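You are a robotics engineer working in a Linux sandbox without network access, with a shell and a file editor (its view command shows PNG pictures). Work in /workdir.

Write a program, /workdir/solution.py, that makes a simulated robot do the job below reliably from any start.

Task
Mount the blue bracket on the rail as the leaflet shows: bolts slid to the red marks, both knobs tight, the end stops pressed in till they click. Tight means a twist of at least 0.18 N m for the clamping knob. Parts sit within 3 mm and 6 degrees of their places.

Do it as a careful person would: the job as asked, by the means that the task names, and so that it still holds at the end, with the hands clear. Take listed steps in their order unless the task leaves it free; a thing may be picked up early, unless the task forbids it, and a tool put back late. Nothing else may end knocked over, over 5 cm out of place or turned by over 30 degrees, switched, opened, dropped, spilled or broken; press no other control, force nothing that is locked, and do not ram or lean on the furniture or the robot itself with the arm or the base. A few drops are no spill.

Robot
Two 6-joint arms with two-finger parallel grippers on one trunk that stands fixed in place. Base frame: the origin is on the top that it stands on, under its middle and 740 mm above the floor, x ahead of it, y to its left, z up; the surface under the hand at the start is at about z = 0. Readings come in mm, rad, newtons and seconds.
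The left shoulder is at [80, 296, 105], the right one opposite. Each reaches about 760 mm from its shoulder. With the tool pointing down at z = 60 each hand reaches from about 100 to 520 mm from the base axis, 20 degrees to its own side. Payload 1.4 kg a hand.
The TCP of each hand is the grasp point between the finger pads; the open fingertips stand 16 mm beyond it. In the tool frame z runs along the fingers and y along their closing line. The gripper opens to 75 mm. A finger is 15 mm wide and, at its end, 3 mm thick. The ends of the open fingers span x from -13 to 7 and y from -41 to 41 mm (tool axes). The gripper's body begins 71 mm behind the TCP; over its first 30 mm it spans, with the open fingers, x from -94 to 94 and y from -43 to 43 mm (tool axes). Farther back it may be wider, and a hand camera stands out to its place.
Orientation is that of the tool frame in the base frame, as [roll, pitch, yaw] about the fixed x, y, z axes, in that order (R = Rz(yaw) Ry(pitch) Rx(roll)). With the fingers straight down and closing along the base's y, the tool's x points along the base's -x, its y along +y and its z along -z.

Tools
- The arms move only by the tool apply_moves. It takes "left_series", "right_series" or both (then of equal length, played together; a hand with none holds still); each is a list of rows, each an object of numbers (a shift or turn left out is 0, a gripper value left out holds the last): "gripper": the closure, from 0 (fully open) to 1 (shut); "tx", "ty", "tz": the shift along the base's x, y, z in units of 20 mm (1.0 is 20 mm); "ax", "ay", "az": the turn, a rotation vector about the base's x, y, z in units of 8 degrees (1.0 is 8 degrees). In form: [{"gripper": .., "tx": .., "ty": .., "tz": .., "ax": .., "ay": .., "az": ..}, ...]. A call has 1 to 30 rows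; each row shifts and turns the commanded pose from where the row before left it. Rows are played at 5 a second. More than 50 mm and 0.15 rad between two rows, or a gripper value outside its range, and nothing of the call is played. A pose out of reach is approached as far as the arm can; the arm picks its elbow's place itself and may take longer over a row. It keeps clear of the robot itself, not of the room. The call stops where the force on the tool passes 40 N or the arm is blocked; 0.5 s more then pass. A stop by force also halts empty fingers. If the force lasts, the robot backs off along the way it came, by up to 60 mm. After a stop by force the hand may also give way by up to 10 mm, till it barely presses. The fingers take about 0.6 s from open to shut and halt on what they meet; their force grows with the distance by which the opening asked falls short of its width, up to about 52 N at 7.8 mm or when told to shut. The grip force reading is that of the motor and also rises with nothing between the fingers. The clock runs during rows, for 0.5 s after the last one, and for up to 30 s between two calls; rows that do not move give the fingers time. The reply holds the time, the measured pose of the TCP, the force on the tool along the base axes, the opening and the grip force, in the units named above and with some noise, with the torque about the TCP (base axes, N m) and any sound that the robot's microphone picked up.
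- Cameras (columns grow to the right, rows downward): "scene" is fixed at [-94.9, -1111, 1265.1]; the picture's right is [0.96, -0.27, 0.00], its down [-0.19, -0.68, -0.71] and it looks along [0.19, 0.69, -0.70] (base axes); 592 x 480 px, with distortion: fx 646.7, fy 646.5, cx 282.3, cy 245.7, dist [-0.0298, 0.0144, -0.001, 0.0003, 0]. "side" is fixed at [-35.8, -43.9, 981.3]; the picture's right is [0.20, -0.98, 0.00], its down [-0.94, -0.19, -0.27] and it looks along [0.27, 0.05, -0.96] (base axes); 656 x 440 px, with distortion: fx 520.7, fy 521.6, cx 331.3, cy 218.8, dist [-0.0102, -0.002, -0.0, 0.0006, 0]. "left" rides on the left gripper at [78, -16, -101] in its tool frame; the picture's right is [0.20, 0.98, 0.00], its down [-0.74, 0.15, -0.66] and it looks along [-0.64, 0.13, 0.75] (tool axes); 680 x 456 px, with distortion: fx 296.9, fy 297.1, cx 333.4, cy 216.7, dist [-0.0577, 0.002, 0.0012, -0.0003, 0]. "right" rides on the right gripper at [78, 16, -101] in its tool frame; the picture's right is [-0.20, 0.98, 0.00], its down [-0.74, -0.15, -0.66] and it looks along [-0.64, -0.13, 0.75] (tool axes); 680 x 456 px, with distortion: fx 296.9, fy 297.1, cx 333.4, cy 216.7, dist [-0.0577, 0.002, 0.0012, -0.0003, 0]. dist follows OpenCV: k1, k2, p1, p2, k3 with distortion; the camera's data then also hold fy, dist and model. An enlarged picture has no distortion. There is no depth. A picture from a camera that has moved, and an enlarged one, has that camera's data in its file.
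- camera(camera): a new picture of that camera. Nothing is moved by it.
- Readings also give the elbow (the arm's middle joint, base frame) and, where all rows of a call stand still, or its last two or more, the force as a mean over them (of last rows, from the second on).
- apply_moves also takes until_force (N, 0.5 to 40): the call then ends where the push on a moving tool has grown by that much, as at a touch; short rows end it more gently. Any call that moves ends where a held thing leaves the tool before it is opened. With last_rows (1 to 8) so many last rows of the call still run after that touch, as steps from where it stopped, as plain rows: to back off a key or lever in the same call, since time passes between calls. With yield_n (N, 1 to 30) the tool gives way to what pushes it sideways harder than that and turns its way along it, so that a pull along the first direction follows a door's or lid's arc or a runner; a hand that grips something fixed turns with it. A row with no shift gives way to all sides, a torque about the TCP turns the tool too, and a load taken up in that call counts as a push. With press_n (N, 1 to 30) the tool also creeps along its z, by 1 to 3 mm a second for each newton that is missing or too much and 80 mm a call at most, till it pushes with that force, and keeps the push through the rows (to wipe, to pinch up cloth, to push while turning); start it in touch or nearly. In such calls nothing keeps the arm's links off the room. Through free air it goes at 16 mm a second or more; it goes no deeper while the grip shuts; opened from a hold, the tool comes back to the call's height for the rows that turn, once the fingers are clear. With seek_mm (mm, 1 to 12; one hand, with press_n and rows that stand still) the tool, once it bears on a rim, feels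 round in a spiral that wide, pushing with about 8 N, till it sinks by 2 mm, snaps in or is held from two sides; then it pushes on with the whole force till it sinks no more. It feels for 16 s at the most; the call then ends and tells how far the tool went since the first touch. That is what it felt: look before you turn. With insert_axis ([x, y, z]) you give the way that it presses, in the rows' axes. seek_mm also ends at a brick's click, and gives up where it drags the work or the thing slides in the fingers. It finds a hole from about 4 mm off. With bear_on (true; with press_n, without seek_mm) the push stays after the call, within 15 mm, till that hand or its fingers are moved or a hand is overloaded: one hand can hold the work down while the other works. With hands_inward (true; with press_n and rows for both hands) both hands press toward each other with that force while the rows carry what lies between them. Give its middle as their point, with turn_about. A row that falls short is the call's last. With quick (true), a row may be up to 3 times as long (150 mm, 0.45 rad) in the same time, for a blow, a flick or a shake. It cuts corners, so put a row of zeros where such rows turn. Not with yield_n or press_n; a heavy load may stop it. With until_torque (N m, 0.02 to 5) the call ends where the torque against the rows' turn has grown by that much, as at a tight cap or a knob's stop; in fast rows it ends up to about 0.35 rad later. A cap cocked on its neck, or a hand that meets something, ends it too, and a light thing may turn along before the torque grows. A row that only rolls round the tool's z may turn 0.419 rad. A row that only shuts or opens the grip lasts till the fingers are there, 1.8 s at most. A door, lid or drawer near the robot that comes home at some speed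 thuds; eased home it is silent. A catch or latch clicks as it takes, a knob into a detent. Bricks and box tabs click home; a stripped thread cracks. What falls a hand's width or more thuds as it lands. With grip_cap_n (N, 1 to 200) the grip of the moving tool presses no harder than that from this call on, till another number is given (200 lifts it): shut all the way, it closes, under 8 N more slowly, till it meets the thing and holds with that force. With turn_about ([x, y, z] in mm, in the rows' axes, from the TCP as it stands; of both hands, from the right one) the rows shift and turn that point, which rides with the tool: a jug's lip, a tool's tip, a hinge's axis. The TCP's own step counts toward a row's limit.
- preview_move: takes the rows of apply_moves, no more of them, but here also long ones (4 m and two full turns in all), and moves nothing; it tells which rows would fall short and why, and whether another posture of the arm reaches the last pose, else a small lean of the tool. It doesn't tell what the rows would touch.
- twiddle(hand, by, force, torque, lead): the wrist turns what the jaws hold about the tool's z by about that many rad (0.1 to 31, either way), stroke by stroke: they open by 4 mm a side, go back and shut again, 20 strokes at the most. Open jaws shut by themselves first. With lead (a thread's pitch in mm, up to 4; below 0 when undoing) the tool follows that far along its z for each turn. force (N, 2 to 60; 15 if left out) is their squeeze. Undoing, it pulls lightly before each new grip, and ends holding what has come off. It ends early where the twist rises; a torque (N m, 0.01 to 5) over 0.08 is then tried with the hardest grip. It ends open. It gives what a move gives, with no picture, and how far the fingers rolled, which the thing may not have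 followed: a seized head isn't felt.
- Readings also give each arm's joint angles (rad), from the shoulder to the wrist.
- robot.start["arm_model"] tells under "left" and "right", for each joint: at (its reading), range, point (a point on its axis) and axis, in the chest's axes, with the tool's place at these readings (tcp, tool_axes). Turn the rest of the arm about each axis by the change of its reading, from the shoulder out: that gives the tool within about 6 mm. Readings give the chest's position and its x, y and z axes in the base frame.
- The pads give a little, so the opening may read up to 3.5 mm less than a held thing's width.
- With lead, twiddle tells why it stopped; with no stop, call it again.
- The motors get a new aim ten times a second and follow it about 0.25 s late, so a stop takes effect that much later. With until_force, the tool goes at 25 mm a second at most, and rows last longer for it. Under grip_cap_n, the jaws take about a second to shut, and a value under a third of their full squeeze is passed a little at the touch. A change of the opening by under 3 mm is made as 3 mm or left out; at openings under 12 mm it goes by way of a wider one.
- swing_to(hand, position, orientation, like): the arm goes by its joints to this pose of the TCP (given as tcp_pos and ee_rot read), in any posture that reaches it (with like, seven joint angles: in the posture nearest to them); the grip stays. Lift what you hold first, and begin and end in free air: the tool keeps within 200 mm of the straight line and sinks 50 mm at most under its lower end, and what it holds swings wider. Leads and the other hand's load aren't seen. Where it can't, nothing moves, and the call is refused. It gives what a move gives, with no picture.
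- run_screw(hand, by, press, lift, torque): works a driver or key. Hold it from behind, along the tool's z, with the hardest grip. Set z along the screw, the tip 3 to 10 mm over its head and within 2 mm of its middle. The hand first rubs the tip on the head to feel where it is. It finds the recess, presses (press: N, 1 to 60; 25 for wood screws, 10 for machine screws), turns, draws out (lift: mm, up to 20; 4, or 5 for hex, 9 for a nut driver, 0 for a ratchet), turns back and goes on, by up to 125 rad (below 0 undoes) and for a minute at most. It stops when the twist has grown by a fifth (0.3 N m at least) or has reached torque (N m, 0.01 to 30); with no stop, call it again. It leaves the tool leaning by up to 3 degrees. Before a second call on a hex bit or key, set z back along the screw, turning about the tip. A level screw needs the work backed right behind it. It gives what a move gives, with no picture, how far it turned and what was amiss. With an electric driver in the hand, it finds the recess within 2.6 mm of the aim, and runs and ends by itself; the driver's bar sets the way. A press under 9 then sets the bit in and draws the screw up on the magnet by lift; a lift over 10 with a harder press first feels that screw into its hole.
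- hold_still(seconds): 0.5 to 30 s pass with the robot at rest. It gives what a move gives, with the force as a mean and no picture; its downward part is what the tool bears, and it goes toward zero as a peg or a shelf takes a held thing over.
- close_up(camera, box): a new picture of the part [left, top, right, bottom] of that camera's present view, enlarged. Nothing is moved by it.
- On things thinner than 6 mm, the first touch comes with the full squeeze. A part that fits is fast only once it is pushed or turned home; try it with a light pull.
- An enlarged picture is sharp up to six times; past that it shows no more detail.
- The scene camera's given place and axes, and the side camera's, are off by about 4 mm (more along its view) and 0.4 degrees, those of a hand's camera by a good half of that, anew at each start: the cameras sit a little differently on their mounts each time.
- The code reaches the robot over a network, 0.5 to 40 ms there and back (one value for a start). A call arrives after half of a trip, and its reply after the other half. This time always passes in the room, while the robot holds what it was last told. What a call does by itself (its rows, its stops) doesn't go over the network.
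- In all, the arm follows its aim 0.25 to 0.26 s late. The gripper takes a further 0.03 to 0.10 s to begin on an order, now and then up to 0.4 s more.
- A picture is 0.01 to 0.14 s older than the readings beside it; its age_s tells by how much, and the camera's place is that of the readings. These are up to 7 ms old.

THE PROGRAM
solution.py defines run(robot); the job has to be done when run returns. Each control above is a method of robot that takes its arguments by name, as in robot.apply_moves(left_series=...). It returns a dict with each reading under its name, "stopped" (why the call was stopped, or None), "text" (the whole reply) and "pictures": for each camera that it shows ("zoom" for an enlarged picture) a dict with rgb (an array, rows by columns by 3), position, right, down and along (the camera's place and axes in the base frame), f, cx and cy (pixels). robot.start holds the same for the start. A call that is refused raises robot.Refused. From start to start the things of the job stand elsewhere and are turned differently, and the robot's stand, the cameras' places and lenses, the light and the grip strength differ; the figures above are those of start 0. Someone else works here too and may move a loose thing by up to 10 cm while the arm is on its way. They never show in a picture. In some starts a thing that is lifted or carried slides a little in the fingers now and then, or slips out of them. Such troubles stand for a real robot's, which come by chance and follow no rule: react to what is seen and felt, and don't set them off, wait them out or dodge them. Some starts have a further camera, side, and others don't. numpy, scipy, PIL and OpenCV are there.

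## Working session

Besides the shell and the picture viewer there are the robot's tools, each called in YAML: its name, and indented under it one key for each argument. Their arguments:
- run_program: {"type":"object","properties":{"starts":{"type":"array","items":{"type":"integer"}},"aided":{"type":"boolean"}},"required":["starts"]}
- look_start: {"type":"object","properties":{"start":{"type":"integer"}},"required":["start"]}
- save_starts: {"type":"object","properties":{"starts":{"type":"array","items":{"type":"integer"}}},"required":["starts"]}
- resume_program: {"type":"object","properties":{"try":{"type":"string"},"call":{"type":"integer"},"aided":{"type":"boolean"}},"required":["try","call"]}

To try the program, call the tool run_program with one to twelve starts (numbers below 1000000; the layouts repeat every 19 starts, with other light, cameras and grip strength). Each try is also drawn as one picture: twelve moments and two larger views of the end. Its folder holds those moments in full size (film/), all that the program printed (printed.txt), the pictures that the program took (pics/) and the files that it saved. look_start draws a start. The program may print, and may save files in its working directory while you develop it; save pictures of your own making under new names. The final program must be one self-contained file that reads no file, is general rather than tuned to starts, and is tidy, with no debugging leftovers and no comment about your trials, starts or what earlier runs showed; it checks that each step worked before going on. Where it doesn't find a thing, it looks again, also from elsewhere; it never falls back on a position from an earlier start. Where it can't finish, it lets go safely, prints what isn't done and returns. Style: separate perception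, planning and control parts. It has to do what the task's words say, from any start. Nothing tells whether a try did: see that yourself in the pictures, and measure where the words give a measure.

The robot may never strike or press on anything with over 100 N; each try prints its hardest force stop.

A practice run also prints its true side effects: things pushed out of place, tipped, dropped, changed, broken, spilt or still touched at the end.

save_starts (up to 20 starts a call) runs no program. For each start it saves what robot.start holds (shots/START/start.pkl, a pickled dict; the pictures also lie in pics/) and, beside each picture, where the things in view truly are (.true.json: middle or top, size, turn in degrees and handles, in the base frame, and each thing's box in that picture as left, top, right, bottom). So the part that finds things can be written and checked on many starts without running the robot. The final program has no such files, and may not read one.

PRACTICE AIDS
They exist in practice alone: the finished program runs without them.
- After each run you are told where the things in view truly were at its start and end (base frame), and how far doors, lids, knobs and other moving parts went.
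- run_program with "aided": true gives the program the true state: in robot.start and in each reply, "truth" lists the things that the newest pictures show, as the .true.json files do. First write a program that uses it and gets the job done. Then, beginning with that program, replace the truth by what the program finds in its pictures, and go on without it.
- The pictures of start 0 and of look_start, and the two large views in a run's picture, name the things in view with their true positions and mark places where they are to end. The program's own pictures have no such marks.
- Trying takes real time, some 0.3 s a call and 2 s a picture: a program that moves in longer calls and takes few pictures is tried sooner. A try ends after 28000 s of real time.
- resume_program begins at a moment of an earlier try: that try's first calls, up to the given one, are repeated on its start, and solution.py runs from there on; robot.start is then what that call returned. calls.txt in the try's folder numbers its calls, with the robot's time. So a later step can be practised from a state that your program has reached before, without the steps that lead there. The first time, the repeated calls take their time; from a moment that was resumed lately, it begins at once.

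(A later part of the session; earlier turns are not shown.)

```bash
cd /workdir && cat src/d_planning.py
```

```text
# =============================================================================
# PLANNING: kinematics, clearance, viewpoints, paths, grasps and transfers
# =============================================================================

DOWN = turn(Y, np.pi)          # the tool pointing down, its camera towards the robot
PAD = np.array([-1.0, 0, 0])   # the middle of the fingertips in the tool's x
JOINT_MARGIN = 0.07
WRIST = np.arange(6) >= 3
STIFFNESS = np.where(WRIST, 12500.0, 80000.0)   # of the joints, in N mm per rad
HARDEST_PUSH = 30.0
RAISE = 40.0                   # how far the hand comes down to a thing and goes up from it
SPARE_OPENING = 12.0
TURNING_OPENING = 37.5         # of the fingers as they go back round a knob
CELL = 10.0
CELLS = np.dstack(np.meshgrid(np.arange(0, 560, CELL), np.arange(-660, 660, CELL), [0.0], indexing="ij"))


class Trouble(Exception):
    """Something can't be done, or didn't go as planned."""


class Chain:
    """An arm's kinematics: a turning base, three parallel joints, then wrist yaw and roll."""

    def __init__(self, start, side):
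        model = start["arm_model"][side]
        used = [k for k, axis in enumerate(model["axis"]) if any(axis)]
        chest = pose(np.array(start["chest axes"], float).T, start["chest position"])
        self.at, self.limits = np.array(model["at"])[used], np.array(model["range"])[used]
        self.points = transform(chest, np.array(model["point"])[used])
        self.axes = unit(np.array(model["axis"])[used] @ chest[:3, :3].T)
        self.home = chest @ pose(Rotation.from_matrix(np.array(model["tool_axes"]).T).as_matrix(), model["tcp"])
        self.wrist = self.points[5] + self.axes[5] * ((self.points[4] - self.points[5]) @ self.axes[5])

    def corrected(self, stand, flange):
        """This chain with its stand and its tool moved a little."""
        chain = copy.copy(self)
        chain.points, chain.wrist = transform(stand, self.points), transform(stand, self.wrist)
        chain.axes, chain.home = self.axes @ stand[:3, :3].T, stand @ self.home @ flange
        return chain

    def forward(self, q, joints=6):
        """The tool's pose; for fewer joints, the motion that these give to the rest of the arm."""
        T = np.eye(4)
        for k in range(joints):
            T = T @ turn(self.axes[k], q[..., k] - self.at[k], self.points[k])
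        return T @ self.home if joints == 6 else T

    def inverse(self, T):
        """The joint angles with the elbow up; NaN where the pose is too far."""
        (up, pitch, _, _, yaw, roll), (base, shoulder, elbow, hinge, _, _) = self.axes, self.points
        motion = T @ inverse(self.home)
        swing = angle_about(up, self.wrist - base, transform(motion, self.wrist) - base)
        motion = turn(up, -swing, base) @ motion
        R = motion[..., :3, :3]
        aside = (np.arcsin(np.clip(R @ roll @ pitch, -1, 1)) - np.arcsin(roll @ pitch)) * np.sign(
            np.cross(yaw, roll) @ pitch)
        dip = angle_about(pitch, roll, R @ roll)
        rolled = angle_about(roll, pitch, (turn(yaw, -aside) @ turn(pitch, -dip))[..., :3, :3] @ R @ pitch)
        span = transform(motion, self.wrist) - transform(turn(pitch, dip), self.wrist - hinge) - shoulder
        upper, fore = elbow - shoulder, hinge - elbow
        cosine = (length(span) ** 2 - upper @ upper - fore @ fore) / (2 * length(upper) * length(fore))
        bend = np.arccos(np.where(abs(cosine) < 1, cosine, np.nan)) - angle_about(pitch, upper, fore)
        lean = angle_about(pitch, upper + transform(turn(pitch, bend), fore), span)
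        return wrapped(self.at + np.stack([swing, lean, bend, dip - lean - bend, aside, rolled], -1))


def finger_points():
    """Points over the surface of the finger on the +y side, densest at the tip."""
    points = []
    for z in (16, 14.5, 11, 7, 3, -2.3, -8, -14, -20, -28, -35, -42, -48, -57, -70):
        x0, x1, y0, y1 = (np.interp(-z, -FINGER_CUTS[:, 0], FINGER_CUTS[:, k]) for k in range(1, 5))
        points.append(grid(np.linspace(x0, x1, 2 + int((x1 - x0) / (6 + (16 - z) / 5))), (y0, y1), (z,)))
    return np.vstack(points)


FINGER_POINTS = finger_points()
HAND_BALLS = np.vstack([
    grid(np.linspace(-88, 2, 6), (-37, 0, 37), (-79,), (8,)),
    [(-44, 0, -110, 34), (-44, 0, -140, 34), (-44, 0, -170, 48), (10, 0, -122, 12), (45, 0, -118, 18)]])


def both_fingers(opening):
    half = np.asarray(opening)[..., None, None] / 2
    return np.concatenate([(FINGER_POINTS + half * Y) * (1, s, 1) for s in SIDES], -2)


def room(points, radii, bodies, table=0.0, far=40.0):
    """The least gap between a set of balls and the table or any of the bodies."""
    gaps = np.minimum(points[..., 2] - table, far + radii)
    for shape, T in bodies:
        corners = transform(T, shape.corners)
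        near = points[..., 2] < corners[:, 2].max() + far + radii
        local = transform(inverse(T), points[near])
        reach = far + np.broadcast_to(radii, near.shape)[near, None]
        inside = ((local > shape.low - reach) & (local < shape.high + reach)).all(1)
        near[near] = inside
        gaps[near] = np.minimum(gaps[near], shape.distance(local[inside]))
    return (gaps - radii).min(-1)


class ArmModel:
    """What the planner knows of an arm.

    The robot reads and commands poses by the nominal chain. The planner works with the
    calibrated chain and with true joint angles, which are the readings plus offsets.
    """

    def __init__(self, chain, mount):
        self.nominal, self.chain, self.mount, self.offsets = chain, chain, mount, np.zeros(6)
        self.reading = chain.at

    @property
    def joints(self):
        return self.reading + self.offsets

    @property
    def tool(self):
        return self.chain.forward(self.joints)

    @property
    def base(self):
        return self.chain.points[0] * (1, 1, 0)

    def leeway(self, q):
        """How far the joints are from their ends; negative or NaN when out of reach."""
        low, high = self.chain.limits.T + self.offsets
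        return np.minimum(np.minimum(q - low, high - q).min(-1), q[..., 2] - 0.3) - JOINT_MARGIN

    def clearance(self, q, opening, bodies, floor=-500.0, load=None, table=0.0):
        """The least gap between the arm and the bodies; the fingertips may come close to the floor."""
        tool = self.chain.forward(q)
        fingers = transform(tool, both_fingers(np.broadcast_to(opening, q.shape[:-1])))
        allowance = 0.03 * (FINGERTIP - np.tile(FINGER_POINTS[:, 2], 2))
        tips = allowance < 0.3
        fingers[..., tips, 2] = np.maximum(fingers[..., tips, 2], np.asarray(floor)[..., None] + 5)
        balls = np.vstack([HAND_BALLS, np.r_[self.mount[:3, 3] - 12 * self.mount[:3, 2], 18]])
        if load is not None:
            balls = np.vstack([balls, np.c_[load, np.zeros(len(load))]])
        forearm = np.linspace(self.chain.points[2], self.chain.points[3], 5)[2:]
        points = [fingers, transform(tool, balls[:, :3]), transform(self.chain.forward(q, 3), forearm)]
        return room(np.concatenate(points, -2), np.r_[allowance, balls[:, 3] + 3, np.full(3, 50)], bodies, table)

    def effort(self, tools, opening, bodies, floor=-500.0, least=1.0):
        """A cost for each tool pose: high near joint ends and obstacles, infinite where it can't be taken."""
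        q = self.chain.inverse(tools)
        leeway, cost = self.leeway(q), np.full(tools.shape[:-2], np.inf)
        ok = leeway > 0
        if ok.any():
            opening, floor = (np.broadcast_to(a, ok.shape)[ok] for a in (opening, floor))
            gap = self.clearance(q[ok], opening, bodies, floor)
            cost[ok] = np.where(gap > least, 8 / (1 + np.maximum(gap, 0)) + 0.1 / (0.05 + leeway[ok]), np.inf)
        return cost

    def levers(self, q):
        """How fast the fingertips sink as each joint turns."""
        tips = transform(self.chain.forward(q + 0.001 * np.eye(7, 6)), FINGERTIP * Z)
        return (tips[6, 2] - tips[:6, 2]) / 0.001

    def post_as_read(self):
        """The robot keeps clear of its post by its readings, so the post seems to stand there too."""
        tool = moved(turn(Z, heading(-self.base)) @ DOWN, (110, 0, 75))
        return POST.shape, tool @ inverse(self.nominal.forward(self.chain.inverse(tool) - self.offsets))

    def ready(self, bearing):
        """A raised, drawn-in posture that faces the given way."""
        q = np.r_[0, -0.15, 1.55, 1.35, np.pi / 2, 0]
        swing = wrapped(bearing - heading(self.chain.wrist - self.base)) * self.chain.axes[0, 2]
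        return q + np.r_[self.chain.at[0] + swing, np.zeros(5)]

    def line(self, A, B, step):
        """Joint angles along the straight way of the tool from A to B."""
        twist = difference(B, A)
        rows = int(max(length(twist[:3]), 150 * length(twist[3:])) / step) + 1
        return self.chain.inverse(nudged(A, np.linspace(0, 1, rows + 1)[1:, None] * twist))

    def path(self, start, goal, opening, bodies, load=None):
        """The corners of a clear way between two postures, or None."""
        far = length((self.chain.forward(start) - self.chain.forward(goal))[:3, 3]) > 50

        def lifts(q):
            drawn_in = np.r_[q[0], self.ready(0)[1:5], q[5]]
            raised = [q - (0, angle, 0, 0, 0, 0) for angle in (0, 0.12, 0.3)]
            return [r for r in raised if not far or self.chain.forward(r)[2, 3] > 100] + [drawn_in]

        wanted = min(15, self.clearance(np.array([start, goal]), opening, bodies, load=load).min() - 1)
        ways = [np.array([start, a, b, goal]) for a in lifts(start) for b in lifts(goal)]
        for way in sorted(ways, key=lambda way: length(np.diff(way, axis=0)).sum()):
            dense = np.vstack([np.linspace(a, b, 2 + int(abs(b - a).max() / 0.03)) for a, b in zip(way, way[1:])])
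            if self.clearance(dense, opening, bodies, load=load).min() >= wanted:
                return way
        return None

    def viewpoints(self, target, distance, opening, bodies, screens, least):
        """Postures, best first, from which the camera sees a point clear of the fingers."""
        yaw, pitch, roll = grid(np.arange(0, 360, 15), (-15, 0, 15, 30), (-25, 0, 25)).T * DEG
        tools = turn(Z, yaw) @ DOWN @ turn(Y, pitch) @ turn(X, roll)
        ray = unit(np.array([0, 0, 85]) - self.mount[:3, 3])
        tools = moved(tools, target - transform(tools, self.mount[:3, 3] + distance * ray))
        q, slant = self.chain.inverse(tools), angle_between(tools[:, :3, :3] @ ray, -Z)
        cost = self.effort(tools, opening, bodies, least=least) + 4 * slant ** 2 + 0.5 * length(q - self.joints)
        for k in np.argsort(cost)[:np.isfinite(cost).sum()]:
            eye = transform(tools[k], self.mount[:3, 3])
            if cast(screens, eye, unit(target - eye)[None])[0][0] > distance - 25:
                yield q[k]


def far_apart(postures, start, count):
    """Some of the postures that differ as much as can be, in a short order from the start."""
    chosen, way = [start], [start]
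    for _ in range(min(count, len(postures))):
        gaps = length((postures[:, None] - chosen) * (1.5, 2, 2, 2, 2, 0.6)).min(1)
        chosen.append(postures[gaps.argmax()])
    del chosen[0]
    while chosen:
        way.append(chosen.pop(length(np.array(chosen) - way[-1]).argmin()))
    return way[1:]


class Scene:
    """What is known of the table: the rail, the parts on it, loose parts and everything else."""

    def __init__(self, arms):
        self.fixed = [Thing(POST, np.eye(4))] + [Thing(FOOT, pose(p=arm.base)) for arm in arms]
        self.leaflet = self.rail = None
        self.boards, self.loose = [], []
        self.bare = np.zeros(CELLS.shape[:2], bool)
        self.mounted = {}   # (kind, end): pose in the rail's frame

    def on_rail(self, rail=None, skip=()):
        rail = self.rail if rail is None else rail
        return [(kind.shape, rail @ T) for (kind, end), T in self.mounted.items() if (kind, end) not in skip]

    def standing(self, skip=()):
        """Every body on the table; `skip` names loose things, boards or (kind, end) pairs to leave out."""
        things = self.fixed + self.boards + self.loose + ([self.leaflet] if self.leaflet else [])
        rail = [] if self.rail is None else [(RAIL.shape, self.rail)] + self.on_rail(skip=skip)
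        return [thing.body for thing in things if thing not in skip] + rail

    def obstacles(self, arm, skip=()):
        """Until the leaflet has been seen, the far side of the table counts as taken."""
        unseen = [] if self.leaflet else [(LEAFLET.shape, shift(390, y) @ turn(Z, -np.pi / 2)) for y in (-200, 200)]
        return self.standing(skip) + unseen + [arm.post_as_read()]

    def level(self, place):
        """The height of the highest part of the rail, or of what is on it, close to a place."""
        rays = unit(np.c_[grid((-8, 0, 8), (-8, 0, 8)), np.full(9, -1000.0)])
        depth = cast([(RAIL.shape, self.rail)] + self.on_rail(), np.r_[place[:2], 1000.0], rays)[0]
        return max(1000 - np.median(depth), 0.0)


class Grasps:
    """The ways to take a part, its symmetry aside, as tool poses in the part's frame."""

    STEP = 7.5

    def __init__(self, kind, *families):
        """Each family: the point pinched, turns about z, width, depth past that point, greatest lean."""
        rows = [(point, yaw, width, depth, lean) for point, yaws, width, depth, most in families
                for yaw in yaws for lean in np.arange(-most, most + 1, self.STEP)]
        points, yaws, widths, depths, leans = (np.array(column, float) for column in zip(*rows))
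        pads = PAD + (FINGERTIP - depths)[:, None] * Z
        tools = pose(p=points) @ turn(Z, yaws * DEG) @ turn(Y, leans * DEG) @ DOWN @ pose(p=-pads)
        fits = np.array([kind.shape.distance(transform(tool, both_fingers(width + 2))).min() > 0
                         for tool, width in zip(tools, widths)])
        self.tools, self.widths, self.depths = tools[fits], widths[fits], depths[fits]
        alike = (yaws[:, None] == yaws) & (widths[:, None] == widths)
        self.lean_gap = np.where(alike, abs(leans[:, None] - leans), np.inf)[fits][:, fits]


GRASPS = {
    BOLT: Grasps(BOLT, ((0, 0, 25.5), range(0, 180, 30), 10, 6, 120)),
    BRACKET: Grasps(BRACKET, ((0, 29, 32), (0, 180), 5, 9, 15)),
    WASHER: Grasps(WASHER, ((0, 0, 2), (0,), 24, 4, 0)),
    KNOB: Grasps(KNOB, ((0, 0, 18), (0,), 31, 5.5, 180)),
    STOP: Grasps(STOP, ((0, 0, 8), (0,), 32, 5, 180), ((0, 0, 8), (90,), 14, 5, 180))}
TURNING_GRASP = Grasps(KNOB, ((0, 0, 18), (0,), 31, 3, 0)).tools[0]


def place_of(kind, end):
    """Where a part belongs, in the rail's frame."""
    if kind is BRACKET:
        return shift(z=RAIL_TOP)
    if kind is STOP:
        return shift(end * STOP_PLACE, 0, RAIL_TOP)
    height = {BOLT: SLOT_FLOOR, WASHER: RAIL_TOP + PLATE, KNOB: RAIL_TOP + PLATE + WASHER_HEIGHT}[kind]
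    return shift(end * MARK, 0, height)


def route_of(kind, end):
    """Poses, in the rail's frame, that a part passes on the way to its place."""
    place = place_of(kind, end)
    if kind is BOLT:
        return np.array([shift(end * x, 0, SLOT_FLOOR + z) for x, z in
                         ((LANDING, 30), (LANDING, 0), (SLOT_END, 0), (65, 0), (MARK, 0), (MARK, 30))])
    return pose(p=np.outer((40, 20, 4.5 if kind is WASHER else 0), Z)) @ place


def route_costs(arm, kind, route, grasps, widths, bodies):
    """For each symmetric turn of the part and each grasp: the cost of taking it along a route."""
    tools = route[:, None, None] @ kind.alike()[:, None] @ grasps
    lean = angle_between(tools[0, ..., :3, 2], -Z)
    cost, ok = np.full(lean.shape, np.inf), lean < 24 * DEG
    openings = np.broadcast_to(widths, ok.shape)[ok] + 8
    efforts = arm.effort(tools[:, ok], openings, bodies, least=0.0)
    cost[ok] = efforts.max(0) + 25 * lean[ok] ** 2
    return cost


def pick_costs(arm, kind, T, floor, bodies):
    """For each grasp of a part that lies on a floor: the cost and the tool's pose."""
    grasps = GRASPS[kind]
    tools = T @ kind.alike()[:, None] @ grasps.tools
    lean, skew = angle_between(tools[..., :3, 2], -Z), abs(tools[..., 2, 1])
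    corners = FINGER_POINTS[FINGER_POINTS[:, 2] > 10]
    lowest = transform(tools, corners * (1, 0, 1))[..., 2].min(-1) - skew * (grasps.widths + SPARE_OPENING) / 2
    back = np.maximum(floor + 0.6 - lowest, 0) / np.maximum(np.cos(lean), 0.1)
    tools = tools @ pose(p=-back[..., None] * Z)
    ok = (lean < 54 * DEG) & (skew < 0.3) & (grasps.depths - back > 1.2)
    cost = np.where(ok, 2 * lean ** 2 + 25 * skew ** 2 + 0.3 * back, np.inf)
    for lift, spare, share in ((0, SPARE_OPENING, 1), (RAISE, SPARE_OPENING, 0.3), (15, SPARE_OPENING, 0), (0, 0, 0)):
        ok = np.isfinite(cost)
        openings = np.broadcast_to(grasps.widths, ok.shape)[ok] + spare
        effort = arm.effort(moved(tools[ok], lift * Z), openings, bodies, floor)
        cost[ok] += np.where(np.isfinite(effort), share * np.minimum(effort, 99), np.inf)
    best, each = cost.argmin(0), np.arange(cost.shape[1])
    return cost[best, each], tools[best, each]


def plan_stroke(arm, place, grasp, bodies):
    """The cost and the first and last angle of the best clockwise turn about a place's z in a grasp."""
    angles = -np.arange(72) * 10 * DEG
    q = arm.chain.inverse(place @ turn(Z, angles) @ grasp)
    free = (arm.leeway(q) > 0) & (abs(np.diff(q, axis=0, append=q[-1:])).max(1) < 0.5)
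    gap = np.full(len(q), -np.inf)
    gap[free] = arm.clearance(q[free], TURNING_OPENING, bodies)
    runs = [(18 / span + np.interp(gap[k:k + span + 1].min(), (-0.5, 0.5, 2, 4), (99, 6, 1.2, 0)),
             angles[[k, k + span]]) for span in range(3, 16) for k in range(36)]
    return min(runs, key=lambda run: run[0])


def plan_turning(scene, arms, end):
    """The arm that is best placed to turn a knob, and the first and last angle of its strokes."""
    place = scene.rail @ place_of(KNOB, end)
    plans = [plan_stroke(arm, place, TURNING_GRASP, scene.obstacles(arm, [(KNOB, end)])) for arm in arms]
    best = np.argmin([cost for cost, _ in plans])
    return arms[best], plans[best][1]


def plan_presses(scene, arms, end):
    """Arms and tool poses in an end stop's frame, best first, to press it in with the shut fingertips.

    A soft arm pushes by a command far past the touch, and that command too has to clear the robot's post.
    """
    yaw, pitch, roll = grid(np.arange(0, 360, 15), (-12, 0, 12), (-12, 0, 12)).T * DEG
    place = scene.rail @ place_of(STOP, end)
    tools = shift(z=STOP.shape.high[2]) @ turn(Z, yaw) @ DOWN @ turn(Y, pitch) @ turn(X, roll) @ shift(z=-FINGERTIP)
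    plans = []
    for arm in arms:
        bodies = scene.obstacles(arm, [(STOP, end)])
        cost = sum(arm.effort(place @ shift(z=z) @ tools, 0, bodies, least=4) for z in (0, RAISE))
        for k in np.flatnonzero(np.isfinite(cost)):
            q = arm.chain.inverse(place @ tools[k])
            command = q + HARDEST_PUSH * arm.levers(q) / STIFFNESS
            gap = arm.clearance(command, 0, [arm.post_as_read()], table=-500)
            if arm.leeway(command) > 0:
                plans.append((cost[k] + 25 * (pitch[k] ** 2 + roll[k] ** 2) + 0.3 * max(25 - gap, 0), arm, tools[k]))
    return [plan[1:] for plan in sorted(plans, key=lambda plan: plan[0])]


def plan_slide(scene, arms, kind, end):
    """An arm, a grasp and its width with which to slide a part on the rail to its place."""
    grasps, T = GRASPS[kind], scene.mounted[kind, end]
    route = scene.rail @ np.array([moved(T, RAISE * Z), T, place_of(kind, end)])
    costs = np.array([route_costs(arm, kind, route, grasps.tools, grasps.widths + 4, scene.obstacles(arm, [(kind, end)]))
                      for arm in arms])
    a, fold, g = np.unravel_index(costs.argmin(), costs.shape)
    if not np.isfinite(costs.min()):
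        raise Trouble(f"no way to slide the {kind.name}")
    return arms[a], kind.alike()[fold] @ grasps.tools[g], grasps.widths[g]


@dataclass
class Transfer:
    arm: ArmModel
    grasp: np.ndarray      # the tool's pose in the part's frame
    width: float
    cost: float
    end: int = 0           # the end of the rail that the part goes to
    relay: np.ndarray = None   # or the tool's pose where it is set down to be taken anew


def free_spots(scene, arms, part, count=2):
    """Roomy places of bare table for a part: some for each arm, some that both reach."""
    spots = CELLS[scene.bare] + 5 * Z
    bodies = scene.obstacles(arms[0], [part])
    gap = np.min([shape.distance(transform(inverse(T), spots)) for shape, T in bodies], 0)
    unseen = cv2.distanceTransform(np.pad(scene.bare, 1).astype(np.uint8), cv2.DIST_L2, 3)[1:-1, 1:-1]
    gap = np.minimum(gap, CELL * unseen[scene.bare] + 15) - part.kind.shape.radius
    strain = [np.maximum(abs(length(spots - arm.base) - 300) - 50, 0) for arm in arms]
    chosen = []
    for awkward in (*strain, np.max(strain, 0)):
        worth = np.where(gap > 8, np.minimum(gap, 70) - 0.4 * awkward - 0.03 * length(spots - part.centre), -np.inf)
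        for _ in range(count):
            for spot in chosen:
                worth[length(spots - spot) < 70] = -np.inf
            if len(spots) and np.isfinite(worth.max()):
                chosen.append(spots[worth.argmax()] * (1, 1, 0))
    return chosen


def resting_poses(scene, arms, part):
    kind = part.kind
    return [kind.resting(rest, yaw, spot) for spot in free_spots(scene, arms, part) for rest in kind.rests[:kind.firm]
            for yaw in np.arange(0, 360 / (1 if rest[1] else kind.folds), 30) * DEG]


def plan_set_down(scene, arms, arm):
    """The tool's pose in which an arm can leave the part that it holds on the bare table."""
    held = arm.held
    states = np.array(resting_poses(scene, arms, Thing(held.kind, arm.tool @ held.pose))).reshape(-1, 1, 4, 4)
    tools = (states @ held.kind.alike() @ inverse(held.pose)).reshape(-1, 4, 4)
    cost = 8 * angle_between(tools[:, :3, 2], -Z) ** 2
    for lift in (3, RAISE):
        cost += arm.effort(moved(tools, lift * Z), arm.opening + SPARE_OPENING, scene.obstacles(arm), 0.0)
    if not np.isfinite(cost).any():
        raise Trouble(f"no place to set the {held.kind.name} down")
    return tools[cost.argmin()]


def plan_transfer(scene, arms, part, ends, biases=()):
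    """The next move of a part: straight to the rail if it can go there, else to a better pose.

    `biases` pairs earlier transfers with an extra cost for grasps like theirs.
    """
    kind, grasps = part.kind, GRASPS[part.kind]
    bodies = [scene.obstacles(arm, [part]) for arm in arms]
    floor = part.bottom if part.bottom > STAND_TOP + 8 else BOARD_TOP * (part.bottom > BOARD_TOP - 5)
    pick, tools = map(np.array, zip(*[pick_costs(arm, kind, part.pose, floor, b) for arm, b in zip(arms, bodies)]))
    for earlier, extra in biases:
        a = arms.index(earlier.arm)
        turned = np.trace((part.pose @ earlier.grasp)[:3, :3].T @ tools[a, :, :3, :3], axis1=-2, axis2=-1)
        pick[a] += extra * (turned > (2.9 if extra > 0 else 2.99))
    goal = np.array([[route_costs(arm, kind, scene.rail @ route_of(kind, end), grasps.tools, grasps.widths, b).min(0)
                      for arm, b in zip(arms, bodies)] for end in ends])
    total, onward = pick + goal.min(0), None
    if not total.min() < 12 and np.isfinite(pick).any():
        onward, relays = relay_costs(scene, arms, part, bodies, goal.min(0))
        total = pick + np.minimum(goal.min(0), onward)
    a, g = np.unravel_index(total.argmin(), total.shape)
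    if not np.isfinite(total[a, g]):
        raise Trouble(f"no way to take the {kind.name}")
    transfer = Transfer(arms[a], inverse(part.pose) @ tools[a, g], grasps.widths[g], total[a, g])
    if onward is not None and onward[a, g] < goal[:, a, g].min():
        transfer.relay = relays[a, g]
    else:
        transfer.end = ends[goal[:, a, g].argmin()]
    return transfer


def relay_costs(scene, arms, part, bodies, goal):
    """For each arm and grasp: the cost to the rail by way of the table, and where to set the part down.

    A part may be set down a little tilted, since it settles by itself.
    """
    kind, grasps = part.kind, GRASPS[part.kind]
    states = resting_poses(scene, arms, part)
    if not states:
        return np.full(goal.shape, np.inf), None
    found = [[pick_costs(arm, kind, T, 0.0, b) for T in states] for arm, b in zip(arms, bodies)]
    pick, tools = (np.array([[pair[k] for pair in row] for row in found]) for k in (0, 1))
    tilted = np.where(grasps.lean_gap <= 2 * grasps.STEP, (grasps.lean_gap / 6) ** 2, np.inf)
    like = np.array([[(row + tilted).argmin(1) for row in rows] for rows in pick])
    put = np.take_along_axis(pick, like, 2) + tilted[np.arange(len(tilted)), like] + 5
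    onward = np.full(goal.shape, np.inf)
    for _ in range(4):
        remaining = (pick + np.minimum(goal, onward)[:, None]).min((0, 2))
        via = put + remaining[:, None]
        onward = via.min(1)
    arm, grasp = np.indices(goal.shape)
    state = via.argmin(1)
    return onward, tools[arm, state, like[arm, state, grasp]]
```

```bash
cd /workdir && cat src/f_survey.py && cat dev/harness.py
```

```text
# =============================================================================
# THE JOB
# =============================================================================

GOOD = 0.66          # the score from which a sighting is believed
FAIR = 0.5           # the same for a thing that is expected where it is seen
LOOSE_SPREAD = (4, 4, 6, 0.08, 0.08, 0.15)
RAIL_SPREAD = (20, 20, 20, 0.1, 0.1, 0.1)
LOOKOUTS = [(x, s * y) for s in (1, -1) for x, y in ((170, 70), (320, 70), (320, 230), (190, 230), (190, 390), (320, 390))]
FAR_LOOKOUTS = [(x, s * y) for s in (1, -1) for x, y in ((90, 130), (250, 0), (410, 150), (420, 330), (280, 520), (120, 520))]


def around(point, radius):
    return np.asarray(point) + radius * np.vstack([np.eye(3), -np.eye(3)])


class Surveyor:
    """Uses the hands' cameras to calibrate the arms and to keep the scene up to date."""

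    def __init__(self, robot):
        self.arms = [Arm(robot, side) for side in ("left", "right")]
        self.scene, self.active = Scene(self.arms), None

    def park(self, arm):
        arm.travel(arm.ready(np.sign(arm.base[1]) * 70 * DEG), self.scene.obstacles(arm))

    def use(self, arm):
        """Only one arm is over the table at a time."""
        if self.active not in (None, arm):
            self.park(self.active)
        self.active = arm

    def nearest_arms(self, place):
        """The arms in the order of their fitness to look at a place."""
        return sorted(self.arms, key=lambda arm: length(arm.base[:2] - place[:2]) - 130 * (arm is self.active))

    def view_from(self, arm, target, distance, least=15.0, rank=0):
        """Bring an arm's camera to see a point; tells whether there was a way."""
        scene = self.scene
        bodies, screens = scene.obstacles(arm), [thing.body for thing in [*scene.fixed, scene.leaflet] if thing]
        postures = list(arm.viewpoints(np.asarray(target, float), distance, arm.opening, bodies, screens, least))
        for q in postures[min(rank, len(postures) // 2):][:3]:
            way = arm.path(arm.joints, q, arm.opening, bodies)
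            if way is not None:
                self.use(arm)
                arm.sweep(way)
                return True
        return False

    def wake(self):
        for arm in self.arms:
            arm.find_fingers()
            arm.sweep([arm.joints, arm.ready(heading(arm.tool[:3, 3] - arm.base))])
            arm.feel_slack()
            self.park(arm)

    def search_rail(self, arm):
        """Look for the rail anywhere on the table; returns the view and the rail's pose."""
        first = [] if self.scene.rail is None else [self.scene.rail[:2, 3]]
        for place in first + sorted([(240, 0)] + LOOKOUTS, key=lambda p: length(np.array(p) - (240, 0))):
            if self.view_from(arm, (*place, 60), 270, least=35):
                view, others = arm.look(), [thing.body for thing in self.scene.fixed]
                found = locate(RAIL, [view], others, np.r_[place, 0], 170, RAIL_SPREAD, 4, 10)
                if found.score > GOOD:
                    return view, found.pose
        raise Trouble("the rail wasn't found")

    def calibrate_arms(self):
        """See the rail from very different postures and fit the arms' errors to that."""
        scene, sightings = self.scene, []
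        for arm in self.arms:
            view, seen = self.search_rail(arm)
            scene.rail = flattened(seen) if scene.rail is None else scene.rail
            bodies, target = scene.obstacles(arm), transform(scene.rail, (0, 0, RAIL_TOP + 1))
            postures = [q for distance in (170, 230, 300) for q in
                        arm.viewpoints(target, distance, arm.opening, bodies, scene.standing(), 30)]
            for k, q in enumerate([None] + far_apart(np.array(postures), arm.joints, 8)):
                if q is not None:
                    view, seen = self.rail_from(arm, q)
                if seen is not None:
                    sightings.append((arm, arm.reading, inverse(view.pose) @ seen))
                    if k < 4:
                        arm.find_fingers()
                    scene.rail, misfit = calibrate(self.arms, sightings, scene.rail)
        log("calibrated", misfit, len(sightings), [arm.offsets * 1000 for arm in self.arms], [arm.slack * 1000 for arm in self.arms])
        if misfit > 3 or any(sum(by is arm for by, _, _ in sightings) < 6 for arm in self.arms):
            raise Trouble("the arms couldn't be calibrated")

    def rail_from(self, arm, posture):
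        """A view of the rail from a posture and the rail's pose in it, if it is seen."""
        try:
            arm.travel(posture, self.scene.obstacles(arm))
        except Trouble:
            return None, None
        view, others, rail = arm.look(), [thing.body for thing in self.scene.fixed], self.scene.rail
        found = sight(RAIL, rail, [view], others, (10, 10, 10, 0.04, 0.04, 0.04), reach=12)
        if found.score < 0.8:
            anew = locate(RAIL, [view], others, rail[:3, 3], 60, RAIL_SPREAD, 4, 10)
            found = max(found, anew, key=lambda s: s.score)
        return view, found.pose if found.score > GOOD else None

    def check_rail(self):
        """See that the rail is still where it was, and find it anew if not."""
        scene, arm = self.scene, self.active
        if self.view_from(arm, transform(scene.rail, (0, 0, RAIL_TOP)), 230):
            found = sight(RAIL, scene.rail, [arm.look()], scene.on_rail(), (6, 6, 3, 0.01, 0.01, 0.04), reach=10)
            seen = flattened(found.pose if found.score > GOOD else self.search_rail(arm)[1])
            if pose_gap(RAIL, seen, scene.rail) > 3:
                scene.rail = seen

    def find_leaflet(self):
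        for arm, y in itertools.product(self.nearest_arms(np.zeros(2)), (0, 150, -150)):
            self.use(arm)
            arm.travel(arm.ready(heading(np.array([450, y, 0]) - arm.base)), self.scene.obstacles(arm))
            view, others = arm.look(), self.scene.standing()
            for T in coarse_poses(LEAFLET_FOOT, [view], [view.hidden(others)], np.array([450, y, 0.0]), 250,
                                  LEAFLET_FOOT.rests)[:1]:
                found = sight(LEAFLET, T, [view], others, (15, 15, 2, 0.01, 0.01, 0.05), reach=15)
                if found.support > 0.3:
                    self.scene.leaflet = Thing(LEAFLET, found.pose)
                    return

    def missing(self, kind):
        held = [arm.held for arm in self.arms if arm.held]
        known = [part.kind for part in self.scene.loose + held] + [k for k, _ in self.scene.mounted]
        return kind.count - known.count(kind)

    def find_things(self):
        views = [self.scan(place) for place in sorted(LOOKOUTS, key=lambda p: p[1] > 0)]
        self.find_boards([view for view in views if view is not None])
        for kind in PARTS:
            if self.missing(kind):
                self.search(kind, self.active.tool[:3, 3])

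    def search(self, kind, near):
        """Look for a missing part: where it was last, then all over, then from nearer and from other sides."""
        missing = self.missing(kind)
        places = [*LOOKOUTS, *FAR_LOOKOUTS, self.scene.rail[:2, 3]]
        places = [near[:2]] + sorted(places, key=lambda place: length(place - near[:2]))
        for distance, rank, place in [(290, 0, place) for place in places] + [(210, 12, place) for place in places]:
            self.scan(place, distance, rank, (BOARD_TOP, SLOT_FLOOR, RAIL_TOP + 2))
            if self.missing(kind) < missing:
                return

    def scan(self, place, distance=290, rank=0, levels=(BOARD_TOP,)):
        """Look at a stretch of table for missing parts that lie at about these levels; returns the view."""
        scene, target = self.scene, np.r_[place, 20.0]
        for arm in self.nearest_arms(target):
            if self.view_from(arm, target, distance, rank=rank):
                view = arm.look()
                bare = np.float32(view.colours[WOOD] > 0.5) * ~view.hidden(scene.standing(scene.boards + scene.loose))
                scene.bare |= (sample(bare, view.project(CELLS), 0) > 0.9) & (length(CELLS - view.eye) < 550)
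                for kind, level in itertools.product(PARTS, levels):
                    if self.missing(kind):
                        self.spot(arm, view, kind, level)
                return view
        return None

    def spot(self, arm, view, kind, level):
        """Take a close look at each unexplained patch that might be a missing part of this kind."""
        scene, looked = self.scene, []
        hidden = view.hidden(scene.standing(scene.boards), kind.colour, level + 8, 4)
        for place in patches(kind, view, hidden, level + 8):
            looked += [part.centre for part in scene.loose if part.kind is kind]
            new = all(length((place - other)[:2]) > kind.shape.radius for other in looked)
            likely = abs(max(scene.level(place), BOARD_TOP) - level) < 10 and self.within_reach(place)
            if self.missing(kind) and new and likely and length(place - view.eye) < 420:
                looked.append(place)
                found = self.inspect(arm, kind, place, level if level > BOARD_TOP else np.mean(kind.heights))
                if found is not None:
                    scene.loose.append(Thing(kind, found))

    def within_reach(self, place):
        return place[0] > 20 and min(length((place - arm.base)[:2]) for arm in self.arms) < 520

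    def inspect(self, arm, kind, place, level):
        """The pose of a part near a place, from a close-up; None if there is none to be seen."""
        radius, others = kind.shape.radius, self.scene.standing(self.scene.boards)
        view = arm.look(around(place, 1.3 * radius + 12))
        found = locate(kind, [view], others, np.r_[place[:2], level], 0.7 * radius + 8, LOOSE_SPREAD)
        if found.score < GOOD or not view.shows(transform(found.pose, kind.shape.corners)).all():
            return None
        return settled(kind, found, view, others).pose

    def find_boards(self, views):
        scene = self.scene
        for _ in BOARDS:
            others = scene.standing()
            seeds = [(place, view) for view in views
                     for place in patches(BOARDS[0], view, view.hidden(others), BOARD_TOP, 0.3)[:1]]
            seeds.sort(key=lambda pair: length(pair[0] - pair[1].eye))
            for place, _ in seeds[:3]:
                close = sorted(views, key=lambda view: angle_between(place - view.eye, view.pose[:3, :3] @ (0, -0.3, 1)))[:4]
                found, kind = max(((locate(kind, close, others, place * (1, 1, 0), 90, (8, 8, 1, 0.005, 0.005, 0.05), 2, 6), kind)
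                                   for kind in BOARDS), key=lambda pair: pair[0].score)
                if found.score > 0.35:
                    scene.boards.append(Thing(kind, found.pose))
                    break
"""dev only: logs calls, fits and state"""
import os; os.environ['OMP_NUM_THREADS']=os.environ['OPENBLAS_NUM_THREADS']='1'
import glob,sys,pickle,time,traceback,shutil; sys.path[:0]=['/workdir/build']
import core
from core import np,cv2
cv2.setNumThreads(1); np.set_printoptions(precision=1,suppress=True,linewidth=200)
class Spy:
    def __init__(s,robot,n0=0):
        s.r=robot; s.start=robot.start; s.Refused=robot.Refused; s.n=n0; s.clock=0; s.calls=[]; s.f=open('dev.log','w',buffering=1); s.t0=time.time(); s.fits=[]; s.truth=robot.start.get('truth')
    def log(s,*a): print('[%d %.0fs/%.0f]'%(s.n,s.clock,time.time()-s.t0),*a,file=s.f)
    def __getattr__(s,name):
        fn=getattr(s.r,name)
        def call(**k):
            r=fn(**k); s.n+=1; s.clock=r.get('clock',s.clock); s.truth=r.get('truth',s.truth)
            s.calls.append((s.n,name,k,{a:b for a,b in r.items() if a not in('pictures','truth')}))
            extra=[l for l in r['text'].split('\n') if not l.startswith(('left_','right_','clock','chest','left joints','right joints','left mean','right mean')) and 'times; it has' not in l and l.strip()]
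            if name not in('camera','close_up') and(r['stopped'] or extra): s.log('  !',name,r['stopped'],' | '.join(extra)[:400])
            return r
        return call
    def __getstate__(s): return {}
    def __setstate__(s,d): pass
NAMES={id(v.shape):k for k,v in vars(core).items() if isinstance(v,core.Kind)}
NAMES.update({id(b.shape):'BOARD%d'%i for i,b in enumerate(core.BOARDS)})
def install(spy):
    core.log=spy.log
    look=core.Arm.look
    def look2(self,*a,**k):
        v=look(self,*a,**k); v.n=spy.n; spy.fits.append(('view',spy.n,self.side,v.pose,self.wood,self.opening,self.tool,self.reading)); return v
    core.Arm.look=look2
    depth=[0]
    def wrap(name):
        fn=getattr(core,name)
        def w(*a,**k):
            depth[0]+=1; t=time.process_time()
            try: r=fn(*a,**k)
            finally: depth[0]-=1
            if depth[0]==0:
                shape=a[0] if name=='fit' else a[0].shape; views=a[1] if name=='locate' else [a[2]] if name=='settled' else a[2]; others=a[2] if name=='locate' else a[3]
                nm=NAMES.get(id(shape),'FINGERS')
                spy.fits.append(('fit',[v.n for v in views],name,nm,r.pose,r.support,r.colouring,r.strain,[(NAMES.get(id(s)),T) for s,T in others]))
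                spy.log('   ',name,nm,'pic',views[0].n,'sup %.2f col %.2f strain %.1f score %.2f'%(r.support,r.colouring,r.strain,r.score),core.transform(r.pose,shape.centre),'tilt %.1f'%(core.angle_between(r.pose[:3,2],core.Z)/core.DEG),'%.1fs'%(time.process_time()-t))
            return r
        setattr(core,name,w)
    for n in('fit','sight','locate','settled'): wrap(n)
class P(pickle.Pickler):
    def persistent_id(s,o):
        if isinstance(o,Spy): return 'robot'
        for k,v in vars(core).items():
            if v is o and isinstance(o,core.Kind): return k
        for i,b in enumerate(core.BOARDS):
            if b is o: return 'BOARDS[%d]'%i
def save(obj,f): P(open(f,'wb')).dump(obj)
def restore(f,robot=None):
    class U(pickle.Unpickler):
        def persistent_load(s,k): return robot if k=='robot' else eval(k,vars(core))
    return U(open(f,'rb')).load()
def finish(spy): pickle.dump((spy.calls,spy.fits),open('spy.pkl','wb'))
def drive(robot,resume=None,body=None):
    """resume=(run dir name, call)"""
    spy=Spy(robot,resume[1] if resume else 0); install(spy)
    def mark(job): save(job,'step%d.pkl'%spy.n); spy.log('STEP',[(k.name,e) for k,e in job.undone()][:1],'troubled' if job.troubled else '')
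    core.mark=mark
    try:
        job=restore(glob.glob('/workdir/runs/%s*/step%d.pkl'%resume)[0],spy) if resume else core.Job(spy)
        if body: body(job,spy)
        else:
            job.work(); job.stand_clear(); save(job,'end.pkl'); spy.log('END undone',[(k.name,e) for k,e in job.undone()]); print('undone',[(k.name,e) for k,e in job.undone()])
    except Exception: spy.log(traceback.format_exc()); print('CRASH')
    finally: finish(spy)
```

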